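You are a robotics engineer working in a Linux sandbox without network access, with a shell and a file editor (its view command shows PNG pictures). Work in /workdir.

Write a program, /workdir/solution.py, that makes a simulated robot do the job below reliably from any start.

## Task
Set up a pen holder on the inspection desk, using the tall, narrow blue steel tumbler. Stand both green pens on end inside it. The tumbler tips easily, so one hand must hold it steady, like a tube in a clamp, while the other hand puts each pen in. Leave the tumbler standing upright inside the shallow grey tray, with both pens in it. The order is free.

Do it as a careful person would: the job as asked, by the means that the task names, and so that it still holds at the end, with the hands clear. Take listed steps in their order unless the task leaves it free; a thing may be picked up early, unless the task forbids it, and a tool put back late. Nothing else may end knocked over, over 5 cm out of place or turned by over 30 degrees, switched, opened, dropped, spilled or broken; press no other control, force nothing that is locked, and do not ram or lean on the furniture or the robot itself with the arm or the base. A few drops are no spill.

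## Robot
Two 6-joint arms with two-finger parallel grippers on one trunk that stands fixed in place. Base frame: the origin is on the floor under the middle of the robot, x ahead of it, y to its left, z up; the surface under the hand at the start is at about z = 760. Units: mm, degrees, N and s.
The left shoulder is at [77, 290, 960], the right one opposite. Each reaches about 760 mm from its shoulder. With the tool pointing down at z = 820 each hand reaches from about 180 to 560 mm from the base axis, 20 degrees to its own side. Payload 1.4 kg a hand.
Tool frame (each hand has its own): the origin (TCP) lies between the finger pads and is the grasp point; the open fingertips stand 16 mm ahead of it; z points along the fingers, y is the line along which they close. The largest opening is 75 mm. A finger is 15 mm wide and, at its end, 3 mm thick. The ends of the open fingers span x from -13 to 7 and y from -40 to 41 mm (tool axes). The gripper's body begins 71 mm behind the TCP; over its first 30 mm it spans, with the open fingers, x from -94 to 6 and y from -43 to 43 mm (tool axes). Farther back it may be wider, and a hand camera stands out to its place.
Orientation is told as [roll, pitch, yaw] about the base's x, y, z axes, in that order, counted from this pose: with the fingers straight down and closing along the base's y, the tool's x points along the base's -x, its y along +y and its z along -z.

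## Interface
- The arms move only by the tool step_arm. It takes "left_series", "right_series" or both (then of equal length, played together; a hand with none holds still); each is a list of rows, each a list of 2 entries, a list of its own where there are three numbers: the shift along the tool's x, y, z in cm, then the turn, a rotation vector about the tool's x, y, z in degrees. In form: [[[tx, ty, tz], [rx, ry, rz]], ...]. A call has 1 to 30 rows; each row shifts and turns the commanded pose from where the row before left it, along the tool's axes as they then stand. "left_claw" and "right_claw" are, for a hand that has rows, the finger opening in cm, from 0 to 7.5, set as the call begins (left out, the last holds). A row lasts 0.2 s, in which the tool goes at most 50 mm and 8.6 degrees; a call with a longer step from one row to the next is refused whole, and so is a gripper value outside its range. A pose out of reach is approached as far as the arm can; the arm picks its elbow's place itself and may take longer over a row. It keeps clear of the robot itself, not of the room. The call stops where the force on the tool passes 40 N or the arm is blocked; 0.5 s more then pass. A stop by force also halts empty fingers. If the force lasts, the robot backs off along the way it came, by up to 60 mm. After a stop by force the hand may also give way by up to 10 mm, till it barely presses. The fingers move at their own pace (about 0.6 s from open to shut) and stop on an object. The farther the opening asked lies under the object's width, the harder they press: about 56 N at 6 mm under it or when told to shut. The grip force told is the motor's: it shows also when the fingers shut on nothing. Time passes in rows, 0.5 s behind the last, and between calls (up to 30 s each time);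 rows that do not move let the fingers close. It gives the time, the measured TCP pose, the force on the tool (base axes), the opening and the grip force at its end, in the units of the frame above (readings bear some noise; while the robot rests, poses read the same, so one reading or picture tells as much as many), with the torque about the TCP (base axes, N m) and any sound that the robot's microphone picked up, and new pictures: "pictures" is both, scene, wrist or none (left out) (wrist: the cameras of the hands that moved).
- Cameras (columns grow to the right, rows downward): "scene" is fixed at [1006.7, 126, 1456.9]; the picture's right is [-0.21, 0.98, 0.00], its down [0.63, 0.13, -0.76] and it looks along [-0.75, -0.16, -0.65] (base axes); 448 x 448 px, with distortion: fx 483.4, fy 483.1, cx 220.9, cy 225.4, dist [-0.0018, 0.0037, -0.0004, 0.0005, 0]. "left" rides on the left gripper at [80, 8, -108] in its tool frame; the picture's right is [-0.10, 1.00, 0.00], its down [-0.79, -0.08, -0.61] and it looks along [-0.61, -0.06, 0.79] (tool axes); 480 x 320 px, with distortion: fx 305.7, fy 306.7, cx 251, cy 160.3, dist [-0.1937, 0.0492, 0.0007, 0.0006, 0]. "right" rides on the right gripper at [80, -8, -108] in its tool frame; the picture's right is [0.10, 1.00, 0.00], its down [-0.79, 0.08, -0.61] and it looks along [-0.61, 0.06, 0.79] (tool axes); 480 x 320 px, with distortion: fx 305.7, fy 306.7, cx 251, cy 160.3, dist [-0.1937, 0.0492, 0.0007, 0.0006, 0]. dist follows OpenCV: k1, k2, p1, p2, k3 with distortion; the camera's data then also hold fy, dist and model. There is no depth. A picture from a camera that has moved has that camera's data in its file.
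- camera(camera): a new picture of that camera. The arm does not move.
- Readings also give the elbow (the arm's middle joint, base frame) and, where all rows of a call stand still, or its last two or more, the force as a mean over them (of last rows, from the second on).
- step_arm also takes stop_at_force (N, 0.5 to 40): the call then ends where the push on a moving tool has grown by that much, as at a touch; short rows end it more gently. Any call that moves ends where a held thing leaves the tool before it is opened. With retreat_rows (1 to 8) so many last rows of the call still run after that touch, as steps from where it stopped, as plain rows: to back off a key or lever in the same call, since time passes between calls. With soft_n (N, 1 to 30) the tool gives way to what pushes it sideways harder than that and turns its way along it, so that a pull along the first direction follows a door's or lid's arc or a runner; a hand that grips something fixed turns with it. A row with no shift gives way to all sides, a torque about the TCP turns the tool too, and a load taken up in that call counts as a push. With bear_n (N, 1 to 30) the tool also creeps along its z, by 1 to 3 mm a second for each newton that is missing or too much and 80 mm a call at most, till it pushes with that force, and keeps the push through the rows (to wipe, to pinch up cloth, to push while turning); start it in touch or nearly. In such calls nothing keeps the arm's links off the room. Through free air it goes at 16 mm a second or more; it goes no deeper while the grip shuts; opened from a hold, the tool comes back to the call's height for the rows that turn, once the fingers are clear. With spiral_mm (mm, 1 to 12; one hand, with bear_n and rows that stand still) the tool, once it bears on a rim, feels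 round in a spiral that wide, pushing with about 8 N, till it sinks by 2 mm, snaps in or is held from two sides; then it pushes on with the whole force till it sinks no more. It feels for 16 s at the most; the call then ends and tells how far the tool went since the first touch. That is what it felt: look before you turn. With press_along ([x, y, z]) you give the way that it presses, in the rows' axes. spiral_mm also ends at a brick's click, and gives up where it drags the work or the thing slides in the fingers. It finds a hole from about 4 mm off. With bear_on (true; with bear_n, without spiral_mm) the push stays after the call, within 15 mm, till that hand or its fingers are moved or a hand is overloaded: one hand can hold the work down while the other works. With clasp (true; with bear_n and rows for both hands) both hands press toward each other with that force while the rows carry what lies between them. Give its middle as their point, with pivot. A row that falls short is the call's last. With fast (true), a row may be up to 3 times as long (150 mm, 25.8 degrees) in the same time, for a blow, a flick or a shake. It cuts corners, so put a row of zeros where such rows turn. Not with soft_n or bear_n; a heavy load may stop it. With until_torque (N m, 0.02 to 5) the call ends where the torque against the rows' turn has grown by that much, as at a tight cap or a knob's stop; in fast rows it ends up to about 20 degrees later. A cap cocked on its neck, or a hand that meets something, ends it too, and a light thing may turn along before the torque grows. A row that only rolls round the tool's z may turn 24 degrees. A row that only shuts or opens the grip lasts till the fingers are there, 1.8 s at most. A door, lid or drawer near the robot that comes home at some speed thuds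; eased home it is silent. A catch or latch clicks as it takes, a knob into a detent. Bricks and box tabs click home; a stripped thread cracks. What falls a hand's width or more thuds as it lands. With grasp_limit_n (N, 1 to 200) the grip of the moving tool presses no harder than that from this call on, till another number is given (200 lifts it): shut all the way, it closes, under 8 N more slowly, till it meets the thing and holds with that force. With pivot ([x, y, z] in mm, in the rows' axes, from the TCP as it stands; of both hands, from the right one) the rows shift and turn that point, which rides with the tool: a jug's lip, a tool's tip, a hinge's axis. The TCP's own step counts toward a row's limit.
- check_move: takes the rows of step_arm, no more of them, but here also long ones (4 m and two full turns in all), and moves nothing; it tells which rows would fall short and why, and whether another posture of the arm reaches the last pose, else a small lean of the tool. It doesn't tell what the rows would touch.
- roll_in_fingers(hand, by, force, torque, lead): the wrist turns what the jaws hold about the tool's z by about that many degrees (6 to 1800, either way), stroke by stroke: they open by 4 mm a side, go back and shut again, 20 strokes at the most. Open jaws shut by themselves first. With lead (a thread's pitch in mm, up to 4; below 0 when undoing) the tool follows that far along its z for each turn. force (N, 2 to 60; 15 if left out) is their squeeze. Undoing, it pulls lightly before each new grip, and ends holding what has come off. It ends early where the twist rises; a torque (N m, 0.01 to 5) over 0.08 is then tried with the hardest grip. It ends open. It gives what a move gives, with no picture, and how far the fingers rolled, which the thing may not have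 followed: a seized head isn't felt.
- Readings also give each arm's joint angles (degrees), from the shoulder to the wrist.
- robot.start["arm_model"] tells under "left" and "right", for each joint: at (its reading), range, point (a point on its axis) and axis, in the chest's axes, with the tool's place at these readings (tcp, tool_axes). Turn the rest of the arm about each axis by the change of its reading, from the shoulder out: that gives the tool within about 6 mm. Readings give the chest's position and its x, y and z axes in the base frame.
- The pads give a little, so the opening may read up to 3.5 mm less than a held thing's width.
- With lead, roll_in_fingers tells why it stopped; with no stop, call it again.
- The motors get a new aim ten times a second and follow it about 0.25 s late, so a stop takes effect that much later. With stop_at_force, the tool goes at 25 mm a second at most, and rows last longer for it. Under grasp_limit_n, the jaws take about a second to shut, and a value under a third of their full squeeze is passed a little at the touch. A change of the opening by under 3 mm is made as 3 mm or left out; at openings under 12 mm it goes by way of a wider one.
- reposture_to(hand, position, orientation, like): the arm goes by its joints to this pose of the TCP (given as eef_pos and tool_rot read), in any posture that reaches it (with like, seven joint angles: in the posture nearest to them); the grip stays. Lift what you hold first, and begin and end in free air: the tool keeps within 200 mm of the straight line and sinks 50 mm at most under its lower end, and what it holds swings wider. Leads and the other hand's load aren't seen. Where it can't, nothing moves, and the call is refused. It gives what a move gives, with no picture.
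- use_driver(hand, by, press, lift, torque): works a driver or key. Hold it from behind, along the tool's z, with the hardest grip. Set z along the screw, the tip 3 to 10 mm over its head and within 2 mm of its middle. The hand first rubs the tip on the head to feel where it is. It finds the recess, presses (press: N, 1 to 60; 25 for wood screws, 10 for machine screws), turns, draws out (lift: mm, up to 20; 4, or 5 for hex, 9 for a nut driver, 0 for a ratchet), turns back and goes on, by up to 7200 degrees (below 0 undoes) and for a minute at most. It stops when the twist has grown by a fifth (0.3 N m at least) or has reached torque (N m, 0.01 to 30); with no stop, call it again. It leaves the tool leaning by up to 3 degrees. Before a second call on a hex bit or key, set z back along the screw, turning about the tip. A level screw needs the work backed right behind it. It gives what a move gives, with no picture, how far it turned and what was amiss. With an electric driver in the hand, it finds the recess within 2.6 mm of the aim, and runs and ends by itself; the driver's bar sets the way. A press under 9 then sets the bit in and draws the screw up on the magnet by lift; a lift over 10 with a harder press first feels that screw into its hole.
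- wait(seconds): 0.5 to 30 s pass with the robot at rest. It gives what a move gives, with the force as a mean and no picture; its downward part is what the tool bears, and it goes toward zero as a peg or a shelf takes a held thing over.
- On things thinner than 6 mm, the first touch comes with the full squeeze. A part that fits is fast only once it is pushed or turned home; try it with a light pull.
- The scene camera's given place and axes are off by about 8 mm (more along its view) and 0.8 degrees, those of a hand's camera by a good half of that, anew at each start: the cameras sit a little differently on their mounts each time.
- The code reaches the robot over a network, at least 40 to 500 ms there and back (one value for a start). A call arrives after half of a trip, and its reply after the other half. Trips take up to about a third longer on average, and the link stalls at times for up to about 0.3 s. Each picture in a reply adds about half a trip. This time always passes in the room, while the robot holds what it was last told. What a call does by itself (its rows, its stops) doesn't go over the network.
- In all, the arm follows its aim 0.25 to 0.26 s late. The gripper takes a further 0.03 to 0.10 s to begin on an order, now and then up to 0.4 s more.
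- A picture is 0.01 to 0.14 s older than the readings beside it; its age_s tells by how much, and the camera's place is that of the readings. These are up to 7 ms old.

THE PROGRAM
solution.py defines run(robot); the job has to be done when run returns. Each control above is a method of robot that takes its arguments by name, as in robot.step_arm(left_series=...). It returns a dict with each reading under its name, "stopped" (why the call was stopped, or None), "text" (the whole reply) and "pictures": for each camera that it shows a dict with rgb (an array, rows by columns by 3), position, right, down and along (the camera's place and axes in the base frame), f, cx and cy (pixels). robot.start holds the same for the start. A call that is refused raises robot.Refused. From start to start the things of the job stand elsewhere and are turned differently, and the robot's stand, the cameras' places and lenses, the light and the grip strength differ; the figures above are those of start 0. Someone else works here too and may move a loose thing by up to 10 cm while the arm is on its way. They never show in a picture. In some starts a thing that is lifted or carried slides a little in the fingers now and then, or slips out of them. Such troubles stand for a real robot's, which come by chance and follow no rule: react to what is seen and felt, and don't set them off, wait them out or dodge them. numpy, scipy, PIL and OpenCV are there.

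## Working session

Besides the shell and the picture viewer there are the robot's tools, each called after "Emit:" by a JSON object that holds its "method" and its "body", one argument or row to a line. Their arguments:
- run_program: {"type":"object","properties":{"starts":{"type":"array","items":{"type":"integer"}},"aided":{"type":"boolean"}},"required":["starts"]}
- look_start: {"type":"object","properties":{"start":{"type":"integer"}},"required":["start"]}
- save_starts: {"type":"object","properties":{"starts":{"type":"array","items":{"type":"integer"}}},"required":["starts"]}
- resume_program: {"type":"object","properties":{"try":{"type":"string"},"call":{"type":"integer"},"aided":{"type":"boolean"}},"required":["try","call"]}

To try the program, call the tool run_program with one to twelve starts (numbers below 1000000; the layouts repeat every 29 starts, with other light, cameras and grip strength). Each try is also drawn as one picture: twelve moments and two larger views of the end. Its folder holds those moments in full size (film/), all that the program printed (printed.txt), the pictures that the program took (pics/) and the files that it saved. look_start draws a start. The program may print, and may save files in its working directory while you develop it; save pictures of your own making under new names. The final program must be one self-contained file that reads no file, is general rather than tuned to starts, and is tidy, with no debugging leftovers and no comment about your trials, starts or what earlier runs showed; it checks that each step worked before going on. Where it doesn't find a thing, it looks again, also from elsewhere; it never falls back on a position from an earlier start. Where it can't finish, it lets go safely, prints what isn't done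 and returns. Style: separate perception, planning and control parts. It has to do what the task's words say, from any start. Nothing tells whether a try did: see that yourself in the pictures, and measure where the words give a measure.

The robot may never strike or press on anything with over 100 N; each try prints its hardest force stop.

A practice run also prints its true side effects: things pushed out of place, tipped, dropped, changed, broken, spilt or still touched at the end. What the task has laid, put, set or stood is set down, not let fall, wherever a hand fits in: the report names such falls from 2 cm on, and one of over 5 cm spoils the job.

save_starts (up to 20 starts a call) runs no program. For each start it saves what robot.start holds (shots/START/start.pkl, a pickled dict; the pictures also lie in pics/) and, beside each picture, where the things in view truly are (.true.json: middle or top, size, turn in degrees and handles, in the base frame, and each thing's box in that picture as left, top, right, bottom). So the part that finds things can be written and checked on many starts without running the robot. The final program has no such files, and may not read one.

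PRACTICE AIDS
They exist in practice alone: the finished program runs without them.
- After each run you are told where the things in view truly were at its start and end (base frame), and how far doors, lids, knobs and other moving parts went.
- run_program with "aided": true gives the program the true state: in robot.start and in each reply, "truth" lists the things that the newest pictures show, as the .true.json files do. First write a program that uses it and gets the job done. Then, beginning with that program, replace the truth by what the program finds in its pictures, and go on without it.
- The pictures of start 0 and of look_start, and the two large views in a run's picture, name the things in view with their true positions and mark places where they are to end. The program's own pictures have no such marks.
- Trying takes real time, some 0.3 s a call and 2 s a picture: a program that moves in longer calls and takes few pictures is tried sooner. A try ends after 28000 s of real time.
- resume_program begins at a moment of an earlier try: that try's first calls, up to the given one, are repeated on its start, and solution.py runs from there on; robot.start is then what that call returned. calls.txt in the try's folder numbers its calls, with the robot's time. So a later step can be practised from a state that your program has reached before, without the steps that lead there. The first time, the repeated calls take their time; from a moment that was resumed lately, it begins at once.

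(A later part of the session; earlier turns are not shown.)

View /workdir/pics/m1.png

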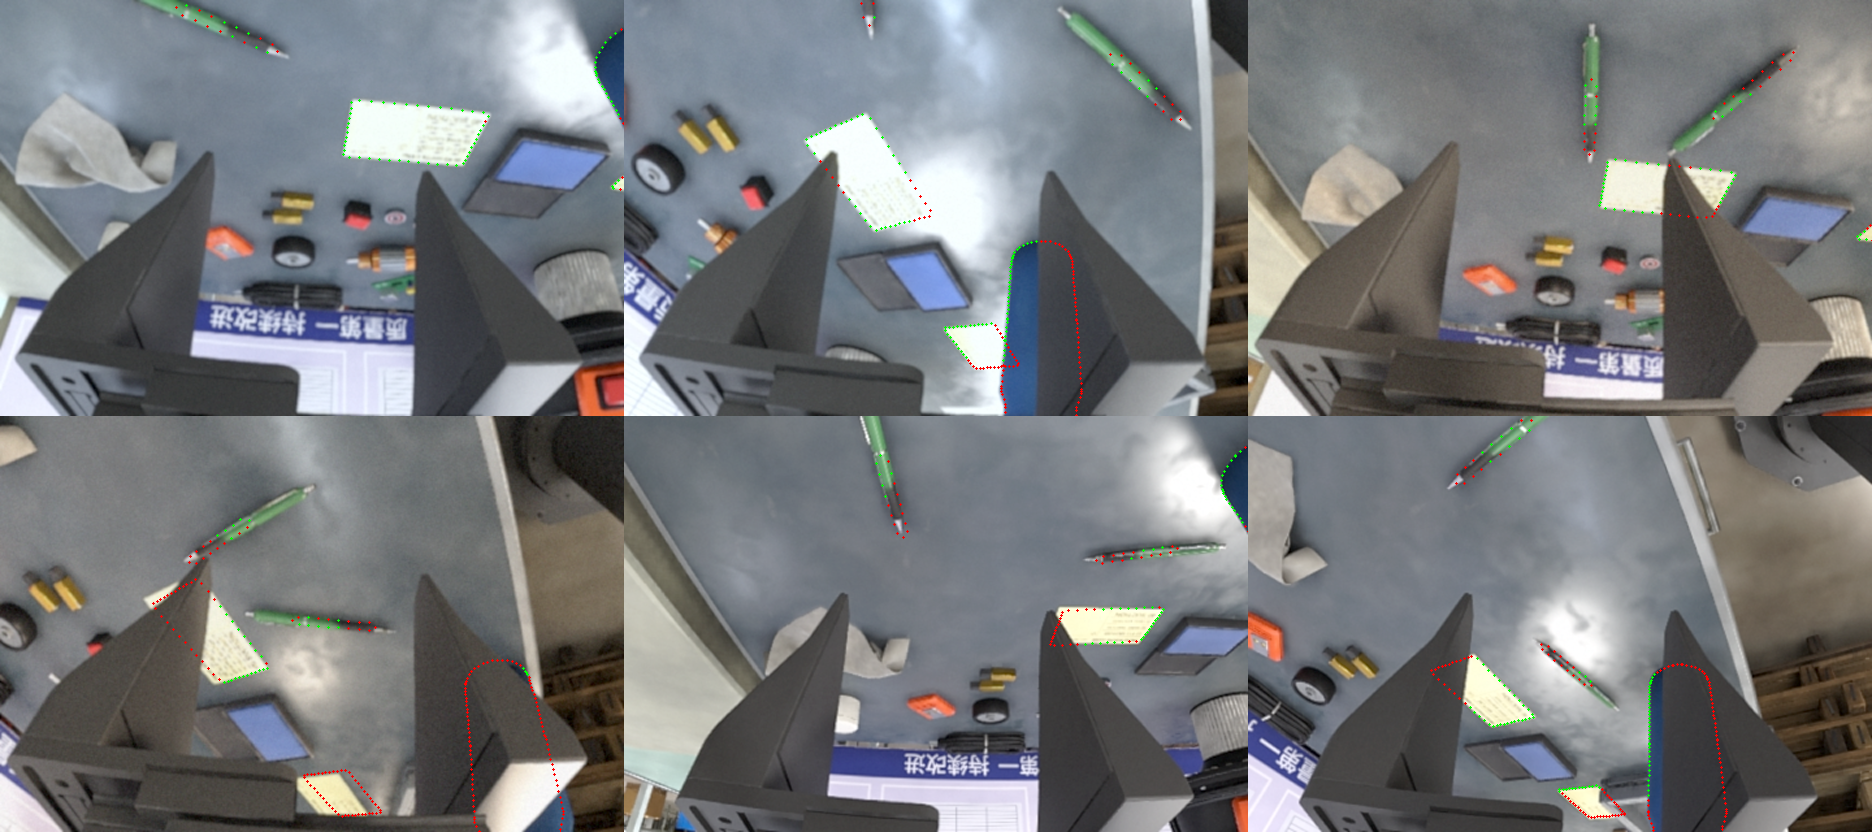

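```bash
cd /workdir; ls -la . dev runs; cat dev/kin1.py dev/exp_base.py dev/vis0.py
```

```text
.:
total 44
drwxr-xr-x  7 agent agent 4096 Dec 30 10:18 .
drwxr-xr-x 22 root  root  4096 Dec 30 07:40 ..
drwxr-xr-x  2 agent agent 4096 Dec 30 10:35 dev
-rw-r--r--  1 agent agent 1095 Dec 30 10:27 mont.py
drwxr-xr-x  2 agent agent 4096 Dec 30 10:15 pics
drwxr-xr-x  7 agent agent 4096 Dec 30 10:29 runs
drwxr-xr-x 42 agent agent 4096 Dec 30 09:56 shots
-rw-r--r--  1 agent agent 6280 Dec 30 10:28 solution.py
drwxr-xr-x  3 agent agent 4096 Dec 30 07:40 start0
-rw-r--r--  1 agent agent  736 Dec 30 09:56 summ.py

dev:
total 72
drwxr-xr-x 2 agent agent 4096 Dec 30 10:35 .
drwxr-xr-x 7 agent agent 4096 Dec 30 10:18 ..
-rw-r--r-- 1 agent agent 1354 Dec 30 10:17 exp1.py
-rw-r--r-- 1 agent agent 1416 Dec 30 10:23 exp2.py
-rw-r--r-- 1 agent agent  484 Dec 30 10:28 exp3.py
-rw-r--r-- 1 agent agent 2501 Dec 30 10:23 exp_base.py
-rw-r--r-- 1 agent agent 1741 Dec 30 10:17 kin0.py
-rw-r--r-- 1 agent agent 2071 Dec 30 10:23 kin1.py
-rw-r--r-- 1 agent agent  974 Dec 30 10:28 t1.py
-rw-r--r-- 1 agent agent 1158 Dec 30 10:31 t2.py
-rw-r--r-- 1 agent agent 2560 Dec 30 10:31 t3.py
-rw-r--r-- 1 agent agent 1639 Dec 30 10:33 t4.py
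-rw-r--r-- 1 agent agent 2969 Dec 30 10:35 t5.py
-rw-r--r-- 1 agent agent 1998 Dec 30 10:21 truecam.py
-rw-r--r-- 1 agent agent 1224 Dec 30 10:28 vis0.py
-rw-r--r-- 1 agent agent 3835 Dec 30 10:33 vis1.py
-rw-r--r-- 1 agent agent 2372 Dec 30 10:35 vis2.py
-rw-r--r-- 1 agent agent  860 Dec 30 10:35 vis3.py

runs:
total 28
drwxr-xr-x 7 agent agent 4096 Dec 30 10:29 .
drwxr-xr-x 7 agent agent 4096 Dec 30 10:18 ..
drwxr-xr-x 4 agent agent 4096 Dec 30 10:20 003_start0
drwxr-xr-x 4 agent agent 4096 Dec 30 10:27 004_start0
drwxr-xr-x 4 agent agent 4096 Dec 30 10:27 004_start10
drwxr-xr-x 4 agent agent 4096 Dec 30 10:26 004_start15
drwxr-xr-x 4 agent agent 4096 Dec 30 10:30 005_start2
import numpy as np, pickle, cv2
from scipy.spatial.transform import Rotation
np.set_printoptions(precision=1,suppress=True,linewidth=200)
DOWN=np.diag([-1.,1.,-1.])
LEVEL=np.array([[0,0,1.],[0,1,0],[-1,0,0]])
def rv(v): return Rotation.from_rotvec(np.radians(v)).as_matrix()
def vr(R): return np.degrees(Rotation.from_matrix(R).as_rotvec())
def rpy2R(r): return Rotation.from_euler('xyz',r,degrees=True).as_matrix()@DOWN
def turn(axis,deg):
    a=np.radians(deg);c,s=np.cos(a),np.sin(a);R=np.zeros(np.shape(a)+(3,3));i,j=(axis+1)%3,(axis+2)%3
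    R[...,axis,axis]=1;R[...,i,i]=c;R[...,j,j]=c;R[...,i,j]=-s;R[...,j,i]=s
    return R
def toolR(az,down,roll=0): return turn(2,az)@turn(1,down)@turn(0,roll)@LEVEL
IDX=[0,1,3,4,5,6]
class Arm:
    lim=np.array([[-148,173],[-88,118],[2,175],[-88,88],[2,178],[-118,118.]])
    def __init__(s,side):
        s.s=1 if side=='right' else -1; s.base=np.array([60,-300.*s.s,960])
    def fk(s,q):
        q=np.asarray(q,float);Z=turn(2,s.s*q[...,0])
        sh=s.base+Z@[20,0,0]; el=sh+Z@turn(1,q[...,1])@[0,0,264]
        j4=el+Z@turn(1,q[...,1]+q[...,2]-90)@[245,0,60]
        L=Z@turn(1,q[...,1]+q[...,2]+q[...,3]-90); w=j4+L@[74,0,0]
        R=L@turn(2,-s.s*(q[...,4]-90))@turn(0,s.s*q[...,5])@LEVEL
        return w+R@[44,0,166.3],R
    def ik(s,p,R):
        w=p-R@[44,0,166.3]-s.base; yaw=np.degrees(np.arctan2(w[...,1],w[...,0]))
        M=turn(2,-yaw)@R@LEVEL.T
        th=np.arctan2(-M[...,2,0],M[...,0,0]); wy=np.degrees(np.arcsin(np.clip(M[...,1,0],-1,1))); ro=np.degrees(np.arctan2(-M[...,1,2],M[...,1,1]))
        r=np.hypot(w[...,0],w[...,1])-20-74*np.cos(th); z=w[...,2]+74*np.sin(th)
        a,b=264,np.hypot(245,60); d=np.hypot(r,z); c=(d*d-a*a-b*b)/(2*a*b)
        bend=np.arccos(np.where(abs(c)<1,c,np.nan))
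        q2=np.degrees(np.arctan2(r,z)-np.arctan2(b*np.sin(bend),a+b*np.cos(bend))); q3=np.degrees(bend+np.arctan2(60,245))
        return np.stack([s.s*yaw,q2,q3,np.degrees(th)-q2-q3+90,90-s.s*wy,s.s*ro],-1)
    def margin(s,q): return np.nan_to_num(np.minimum(q-s.lim[:,0],s.lim[:,1]-q).min(-1),nan=-99)
class Bot:
    def __init__(s,robot):
        s.r=robot; s.last=robot.start; s.log=[('start',None,robot.start)]
        s.arm={h:Arm(h) for h in('left','right')}
        s.cmd={h:s.pose(h) for h in('left','right')}
    def pose(s,h): return np.array(s.last[h+'_eef_pos']),rpy2R(s.last[h+'_tool_rot'])
    def q(s,h): return np.array(s.last[h+'_joint angles'])[IDX]
    def rows(s,h,poses):
        p,R=s.cmd[h];out=[]
        for p2,R2 in poses:
            out.append([list(R.T@(p2-p)/10),list(vr(R.T@R2))]);p,R=p2,R2
        return out
    def line(s,h,p2,R2,mm=30,deg=7):
        p,R=s.cmd[h];p2=np.array(p2,float);v=vr(R.T@R2)
        n=int(max(1,np.ceil(np.linalg.norm(p2-p)/mm),np.ceil(np.linalg.norm(v)/deg)))
        return [(p+(p2-p)*k/n,R@rv(v*k/n)) for k in range(1,n+1)]
    def jline(s,h,p2,R2,mm=30,deg=7):
        a=s.arm[h];q0=a.ik(*s.cmd[h]);q1=a.ik(np.array(p2,float),R2)
        for n in range(1,200):
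            P,R=a.fk(q0+np.linspace(0,1,n+1)[:,None]*(q1-q0))
            if np.linalg.norm(np.diff(P,axis=0),axis=1).max()<mm and np.linalg.norm(vr(R[1:]@R[:-1].transpose(0,2,1)),axis=1).max()<deg: break
        return list(zip(P[1:],R[1:]))
    def go(s,h,p2,R2,tag='',mm=30,deg=7,still=1,joint=False,**kw):
        q=s.arm[h].ik(np.array(p2,float),R2)
        if s.arm[h].margin(q)<1: print(tag,'UNREACHABLE',q);return None
        L=(s.jline if joint else s.line)(h,p2,R2,mm,deg);L+=[L[-1]]*still
        while L:
            part,L=L[:30],L[30:]
            k=dict(kw)
            if L: k.pop('pictures',None)
            s.last=s.r.step_arm(**{h+'_series':s.rows(h,part)},**k)
            s.cmd[h]=part[-1]
            extra=[f'{k}: {v}' for k,v in s.last.items() if not k.startswith(('left_','right_','chest','text','pictures','truth')) and 'joints allow' not in k and k!='t' and v is not None]
            if s.last['stopped'] or any('out of reach' in e for e in extra) or 'bear_n' in kw:
                print('  resync from',s.cmd[h][0],'to',s.pose(h)[0]); s.cmd[h]=s.pose(h);break
        s.log.append((tag,dict(s.cmd),s.last))
        p,R=s.pose(h)
        print(len(s.log)-1,tag,h,'t',s.last['t'],'p',p,'dp',(p-s.cmd[h][0]),'dR',vr(R@s.cmd[h][1].T),'q',s.q(h).round(),'F',s.last[h+'_wrist_force'],'w',s.last[h+'_grip_width'],s.last[h+'_finger_force'],extra or '')
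        return s.last
    def cam(s,c,tag=''):
        r=s.r.camera(camera=c);s.log.append((tag,dict(s.cmd),dict(s.last,**r)));return r
    def save(s,name='log.pkl'): pickle.dump(s.log,open(name,'wb'))
from scipy.ndimage import map_coordinates
class Camera:
    def __init__(s,pic,R=None,c=None):
        s.pic=pic; s.rgb=pic['rgb']
        s.R=Rotation.from_matrix(np.array([pic['right'],pic['down'],pic['along']]).T).as_matrix() if R is None else R
        s.c=np.array(pic['position'],float) if c is None else c
        s.f=np.array([pic['f'],pic.get('fy',pic['f'])]); s.o=np.array([pic['cx'],pic['cy']]); s.k=np.array(pic.get('dist',np.zeros(5)))
    def bend(s,v):
        x,y=v[...,0],v[...,1];k1,k2,p1,p2=s.k[:4];r2=x*x+y*y;g=1+k1*r2+k2*r2*r2
        return np.stack([x*g+2*p1*x*y+p2*(r2+2*x*x),y*g+p1*(r2+2*y*y)+2*p2*x*y],-1)
    def project(s,P):
        X=(np.asarray(P,float)-s.c)@s.R
        return s.bend(X[...,:2]/np.maximum(X[...,2:],1))*s.f+s.o
    def rays(s,uv):
        t=(np.asarray(uv,float)-s.o)/s.f;v=t.copy()
        for _ in range(12): v+=t-s.bend(v)
        return np.concatenate([v,np.ones_like(v[...,:1])],-1)@s.R.T
    def on_plane(s,uv,level,axis=2):
        d=s.rays(uv);return s.c+d*((level-s.c[axis])/d[...,axis])[...,None]
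def toolcam(rep,h):
    c=Camera(rep['pictures'][h]);p=np.array(rep[h+'_eef_pos']);R=rpy2R(rep[h+'_tool_rot'])
    return Camera(rep['pictures'][h],R.T@c.R,R.T@(c.c-p))
```

```bash
cd /workdir; cat dev/vis1.py dev/vis2.py dev/vis3.py dev/t5.py mont.py
```

```text
from scipy.optimize import least_squares
PROFILE=np.array([[0,29.5],[2,31.7],[7,32.8],[80,33.3],[150,33.9],[163,28.9],[180,29]],float)
def unit(v): return v/np.linalg.norm(v,axis=-1,keepdims=True)
def sample(img,uv):
    uv=np.asarray(uv,np.float32);sh=uv.shape[:-1];m=uv.reshape(sh[0],-1,2)
    return cv2.remap(img,m[...,0],m[...,1],cv2.INTER_LINEAR,borderMode=cv2.BORDER_REPLICATE).reshape(sh+img.shape[2:])
def blueness(rgb):
    f=cv2.GaussianBlur(rgb.astype(np.float32),(0,0),0.7)
    return (f[...,2]-f[...,0])/(f[...,2]+f[...,0]+20)
def tumbler_outline(eye,prof=None,step=5):
    """points on the outline seen from eye (tumbler frame), with outward normals"""
    prof=PROFILE if prof is None else prof
    rho,az=np.hypot(*eye[:2]),np.arctan2(eye[1],eye[0]);P=[];T=[]
    for (z0,r0),(z1,r1) in zip(prof[:-1],prof[1:]):
        n=int(np.ceil((z1-z0)/step));t=(np.arange(n)+.5)/n;z=z0+t*(z1-z0);r=r0+t*(r1-r0);k=(r1-r0)/(z1-z0)
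        c=(r+k*(eye[2]-z))/rho;ok=abs(c)<1
        for sg in(-1,1):
            a=az+sg*np.arccos(c[ok]);P.append(np.c_[r[ok]*np.cos(a),r[ok]*np.sin(a),z[ok]]);T.append(np.c_[k*np.cos(a),k*np.sin(a),np.ones(len(a))])
    a=az+np.linspace(0,2*np.pi,40,endpoint=False)
    for z,r in prof:
        P.append(np.c_[r*np.cos(a),r*np.sin(a),np.full(len(a),z)]);T.append(np.c_[-np.sin(a),np.cos(a),0*a])
    P=np.vstack(P);T=np.vstack(T);D=unit(P-eye)
    t=np.geomspace(1,200,24);X=P[:,None]+D[:,None]*np.r_[-t,t][:,None]
    depth=np.minimum(np.interp(X[...,2],prof[:,0],prof[:,1])-np.hypot(X[...,0],X[...,1]),np.minimum(X[...,2],prof[-1,0]-X[...,2]))
    ok=depth.max(1)<0.1
    N=unit(np.cross(D,T));N*=np.sign(np.sum(N*(P-[0,0,1]*np.clip(P[:,2:],25,155)),1))[:,None]
    return P[ok],N[ok]
def find_edges(cam,feat,P,N,reach,hidden=None):
    uv=cam.project(P);n=unit(cam.project(P+N)-uv)
    t=np.arange(-reach-3,reach+3.1,0.5);line=uv[:,None]+n[:,None]*t[:,None]
    f=sample(feat,line);drop=(f[:,:-12]+f[:,3:-9]-f[:,9:-3]-f[:,12:])/2
    k=np.argmax(drop*(1-0.3*abs(t[6:-6])/reach),1);i=np.arange(len(k));strength=drop[i,k]
    col=sample(cam.rgb.astype(np.float32),line);col=np.sqrt(col+10)
    g=np.linalg.norm(col[:,2:]-col[:,:-2],axis=-1)
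    idx=(k+5)[:,None]+np.arange(-4,5);w=g[i[:,None],idx]**4*np.hanning(11)[1:-1]+1e-9
    off=(w*t[idx+1]).sum(1)/w.sum(1)
    hit=uv+n*off[:,None];H,W=feat.shape
    seen=(uv>3).all(1)&(uv<[W-4,H-4]).all(1)&((P-cam.c)@cam.R[:,2]>0.6*np.linalg.norm(P-cam.c,axis=1))
    if hidden is not None: seen&=sample(hidden,uv[:,None])[:,0]==0
    return hit,n,strength,seen,f[i,k]
def fit_tumbler(cam,foot,R,sig_p,sig_r,hidden=None,prof=None,reaches=(25,12,6,3,3),dbg=None):
    feat=blueness(cam.rgb);x=np.zeros(5);mid=np.array([0,0,120.])
    sig=np.r_[sig_p,sig_r,sig_r]
    def pose(x):
        Q=R@rv([x[3],x[4],0]);return foot+R@mid+x[:3]-Q@mid,Q
    for reach in reaches:
        o,Q=pose(x);P,N=tumbler_outline(Q.T@(cam.c-o),prof)
        hit,n,st,seen,inner=find_edges(cam,feat,o+P@Q.T,N@Q.T,reach,hidden)
        ok=seen&(st>0.06)
        def res(x):
            o,Q=pose(x);e=np.sum((cam.project(o+P[ok]@Q.T)-hit[ok])*n[ok],1);s=max(reach/5,.7)
            return np.r_[np.sign(e)*np.sqrt(np.log1p((e/s)**2)),x/sig]
        x=least_squares(res,x,max_nfev=12).x
    o,Q=pose(x);e=np.sum((cam.project(o+P@Q.T)-hit)*n,1)
    if dbg is not None: dbg.update(P=P,hit=hit,n=n,e=e,ok=ok,uv=cam.project(o+P@Q.T),seen=seen)
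    return o,Q,np.sum(ok&(abs(e)<1.2))/max(seen.sum(),1),np.sum(ok&(abs(e)<1.2))
def draw(cam,d,sc=2):
    im=cv2.resize((255*(cam.rgb[...,::-1]/255.)**0.7).astype(np.uint8),None,fx=sc,fy=sc,interpolation=cv2.INTER_CUBIC)
    for u,h,ok,e in zip(d['uv'],d['hit'],d['ok'],d['e']):
        if abs(u).max()<2000: cv2.circle(im,tuple(((u+.5)*sc-.5).round().astype(int).tolist()),1,(0,255,0) if ok and abs(e)<1.2 else (0,0,255),-1)
    return im
FZ=np.array([15,5,-5,-15,-30,-42.])
FING=np.r_[2.8,4.7,6.3,9.0,15.5,20.4,-4.2,-15.8,-24.5,-32.5,-44.9,-60,-0.1,1.9]
def finger_outline(w,F=None):
    F=FING if F is None else F
    z=np.arange(13,-42,-2.5);P=[];N=[]
    t=np.interp(-z,-FZ,F[:6]);x=np.interp(-z,-FZ,F[6:12]);zi=z>-31
    for s in(-1,1):
        P+=[np.c_[6.5+0*z,s*(w/2+t),z],np.c_[x,s*(w/2+F[12]+F[13]*(15-z)/45),z][zi],[[6.5,s*(w/2+1.5),16]]*5]
        N+=[[[0,s,0]]*len(z),[[0,-s,0]]*zi.sum(),[[.7,0,.7]]*5]
    T=np.vstack([np.gradient(p,axis=0) if len(p)>5 else [[0,1,0]]*5 for p in map(np.array,P)])
    return np.vstack(P),np.vstack(N),T
def normals2(cam,P,N,T):
    uv=cam.project(P);t=unit(cam.project(P+T*.1)-uv);n=t[:,::-1]*[1,-1]
    return uv,n*np.sign(np.sum(n*(cam.project(P+N)-uv),1))[:,None]
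def fit_fingers(views,F=None,dbg=None):
    cam=views[0][0];rot=lambda x:Camera(cam.pic,rv(x[3:])@cam.R,cam.c+x[:3])
    P,N,T=(np.vstack(a) for a in zip(*[finger_outline(w,F) for _,w in views]));m=len(P)//len(views)
    cols=[np.sqrt(cv2.GaussianBlur(c.rgb.astype(np.float32),(0,0),0.8)+5) for c,_ in views]
    t=np.arange(-6,6.1,.5)
    G=np.stack(np.meshgrid(*[np.arange(-18,18.1,1.2)]*3),-1).reshape(-1,3);G=G[np.linalg.norm(G,axis=1)<20]
    uv,n=normals2(cam,P,N,T);score=0
    for k,col in enumerate(cols):
        sl=slice(k*m,k*m+m,2);grey=cv2.GaussianBlur(col.sum(-1),(0,0),1.2);grad=np.dstack(np.gradient(grey)[::-1])
        u=cam.project(P[sl]-G[:,None]);d=np.sum(sample(grad,u)*n[sl],-1);score=score+np.sqrt(np.minimum(np.maximum(d,-.6*d),1)).sum(1)
    x=np.r_[G[np.argmax(score)],0,0,0]
    for reach in(3,2,1.5):
        uv,n=normals2(rot(x),P,N,T);line=uv[:,None]+n[:,None]*t[:,None]
        c=np.vstack([sample(col,line[k*m:k*m+m]) for k,col in enumerate(cols)])
        d=c[:,3:]-c[:,:-3];g=np.linalg.norm(d,axis=-1)*np.where(d.sum(-1)>0,1,.6);tt=(t[3:]+t[:-3])/2
        wgt=g**4*np.exp(-(tt/reach)**4)+1e-9;off=(wgt*tt).sum(1)/wgt.sum(1)
        ok=wgt.max(1)>0.3**4
        x=least_squares(lambda x:np.r_[(np.sum((rot(x).project(P)-uv)*n,1)-off)[ok],x[:3]/8,x[3:]/0.15],x,loss='soft_l1',f_scale=.7).x
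    e=np.sum((rot(x).project(P)-uv)*n,1)-off
    if dbg is not None: dbg.update(P=P,hit=uv+n*off[:,None],n=n,e=e,ok=ok,uv=rot(x).project(P),J=np.array([np.sum((rot(x+e*.1).project(P)-rot(x).project(P))*n,1)/.1 for e in np.eye(6)]).T)
    return x,np.mean(ok&(abs(e)<0.8))
def greenness(rgb):
    f=cv2.GaussianBlur(rgb.astype(np.float32),(0,0),0.7)
    return (f[...,1]-np.maximum(f[...,0],f[...,2]))/(f[...,1]+20)
def calibrated(rep,h,x):
    t=toolcam(rep,h);return Camera(t.pic,rv(x[3:])@t.R,t.c+x[:3])
def placed(t,p,R): return Camera(t.pic,R@t.R,p+R@t.c)
def finger_mask(tcam,w,grow=3):
    m=np.zeros(tcam.rgb.shape[:2],np.uint8)
    for s in(-1,1):
        ring=[[[6.5,s*(w/2+t),z],[6.5,s*w/2,z],[x,s*w/2,z],[x,s*(w/2+t),z]] for z,t,x in[(16,3,-3),(-5,6.5,-24),(-30,15.5,-45),(-53,25,-80),(-70,26,-94)]]
        for a,b in zip(ring,ring[1:]): cv2.fillConvexPoly(m,cv2.convexHull(tcam.project(a+b).round().astype(np.int32)),1)
    cv2.fillPoly(m,[tcam.project([[6.5,y,-62] for y in np.linspace(-62,62,9)]+[[6.5,y,-100] for y in(62,0,-62)]).round().astype(np.int32)],1)
    return cv2.dilate(m,np.ones((2*grow+1,)*2,np.uint8))
import sys,time,json;sys.path.append('..');from mont import mont
for f in('kin1','vis0','vis1','vis2','vis3'): exec(open(f+'.py').read())
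def rect(t):
    c=np.array(t['centre']);R=turn(2,t['yaw']);a,b=np.array(t['size'][:2])/2;u=np.linspace(-.9,.9,12);P=[];N=[]
    for s in(-1,1):
        P+=[np.c_[s*a+0*u,b*u,0*u],np.c_[a*u,s*b+0*u,0*u]];N+=[[[s,0,0]]*12,[[0,s,0]]*12]
    return np.vstack(P)@R.T+c,np.vstack(N)@R.T
def truepose(rep,h,cal,things,dbg=None):
    tc=calibrated(rep,h,cal);p=np.array(rep[h+'_eef_pos']);R=rpy2R(rep[h+'_tool_rot']);hid=finger_mask(tc,rep[h+'_grip_width'])
    f=cv2.GaussianBlur(tc.rgb.astype(np.float32),(0,0),.7);card=np.clip((np.minimum(f[...,0],f[...,1])-130)/100,0,1);blue=blueness(tc.rgb);gr=greenness(tc.rgb)
    x=np.zeros(6);cam=lambda x:placed(tc,p+x[:3],rv(x[3:])@R)
    T=np.array([t for t in things if t['name']=='steel tumbler'][0]['centre'])-[0,0,90]
    for reach in(35,25,15,8,4,3,3):
        c=cam(x);S=[]
        for t in things:
            if 'route card' in t['name']: P,N=rect(t);S.append((P,)+find_edges(c,card,P,N,reach,hid)[:4])
            if t['name']=='pen':
                d=turn(2,t['yaw']);s=np.linspace(-14,55,8)*SG
                P=np.vstack([np.c_[s,4.5+0*s,0*s],np.c_[s,-4.5+0*s,0*s],[[61*SG,0,0]]*4,[[-20*SG,0,0]]*4])@d.T+t['centre'];N=np.vstack([[[0,1,0]]*8,[[0,-1,0]]*8,[[SG,0,0]]*4,[[-SG,0,0]]*4])@d.T
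                S.append((P,)+find_edges(c,gr,P,N,reach,hid)[:4])
        P,N=tumbler_outline(c.c-T);S.append((P+T,)+find_edges(c,blue,P+T,N,reach,hid)[:4])
        P,hit,n,st,seen=(np.concatenate(a) for a in zip(*S));ok=seen&(st>.08)
        def res(x):
            e=np.sum((cam(x).project(P[ok])-hit[ok])*n[ok],1);return np.r_[np.sign(e)*np.sqrt(np.log1p((e/max(reach/4,.8))**2)),x[:3]/20,x[3:]/5]
        r=least_squares(res,x);x=r.x
    e=np.sum((cam(x).project(P)-hit)*n,1)
    if dbg is not None: dbg.update(P=P,hit=hit,n=n,e=e,ok=ok,uv=cam(x).project(P))
    return x,np.sum(ok&(abs(e)<1.5))/seen.sum(),np.sqrt(np.diag(np.linalg.inv(r.jac.T@r.jac))),cam(x)
SG=1
if __name__=='__main__':
  I=[]
  for run in['004_start10','004_start0','004_start15']:
    L=pickle.load(open(f'../runs/{run}/log.pkl','rb'));th={}
    for l in L:
        for t in l[2].get('truth',[]):
            if 'centre' in t: th[(t['name'],tuple(t['centre']))]=t
    th=list(th.values())
    for h in('right','left'):
        cal,_=fit_fingers([(toolcam(L[0][2],h),75)]);a=Arm(h)
        for i,l in enumerate(L[:27]):
            r=l[2]
            if h not in r['pictures'] or (h=='left' and 4<i<12): continue
            d={};x,q,sd,c=truepose(r,h,cal,th,d);qq=np.array(r[h+'_joint angles'])[IDX];p=np.array(r[h+'_eef_pos']);R=rpy2R(r[h+'_tool_rot'])
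            print(run[-2:],h[0],i,'dp',x[:3],'dR',x[3:],'dq',a.ik(p+x[:3],rv(x[3:])@R)-a.ik(p,R),'q',qq.round().astype(int),round(q,2),sd[:3].max().round(1),sd[3:].max().round(1))
            if i in(15,20): I.append(draw(c,d,1.3))
  mont(I,'../pics/m1.png',3)
import sys,cv2,numpy as np
def mont(files,out,cols,scale=1.0,labels=None):
    ims=[cv2.imread(f) if isinstance(f,str) else f for f in files]
    h=max(i.shape[0] for i in ims);w=max(i.shape[1] for i in ims)
    rows=(len(ims)+cols-1)//cols
    M=np.zeros((rows*h,cols*w,3),np.uint8)
    for k,i in enumerate(ims):
        i=i.copy()
        if labels: cv2.putText(i,str(labels[k]),(4,16),0,0.55,(0,0,255),2)
        M[k//cols*h:k//cols*h+i.shape[0],k%cols*w:k%cols*w+i.shape[1]]=i
    if scale!=1: M=cv2.resize(M,None,fx=scale,fy=scale,interpolation=cv2.INTER_AREA if scale<1 else cv2.INTER_CUBIC)
    cv2.imwrite(out,M)
if __name__=='__main__':
    mont(sys.argv[4:],sys.argv[1],int(sys.argv[2]),float(sys.argv[3]),[f.split('/')[-1][:-4] for f in sys.argv[4:]])
def logmont(items,out,cols,scale=1.0):
    import pickle
    L=[];N=[];C={}
    for run,i,c in items:
        if run not in C: C[run]=pickle.load(open(f'/workdir/runs/{run}/log.pkl','rb'))
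        L.append(np.ascontiguousarray(C[run][i][2]['pictures'][c]['rgb'][...,::-1]));N.append(f'{run[-4:]} {i}')
    mont(L,out,cols,scale,N)
```

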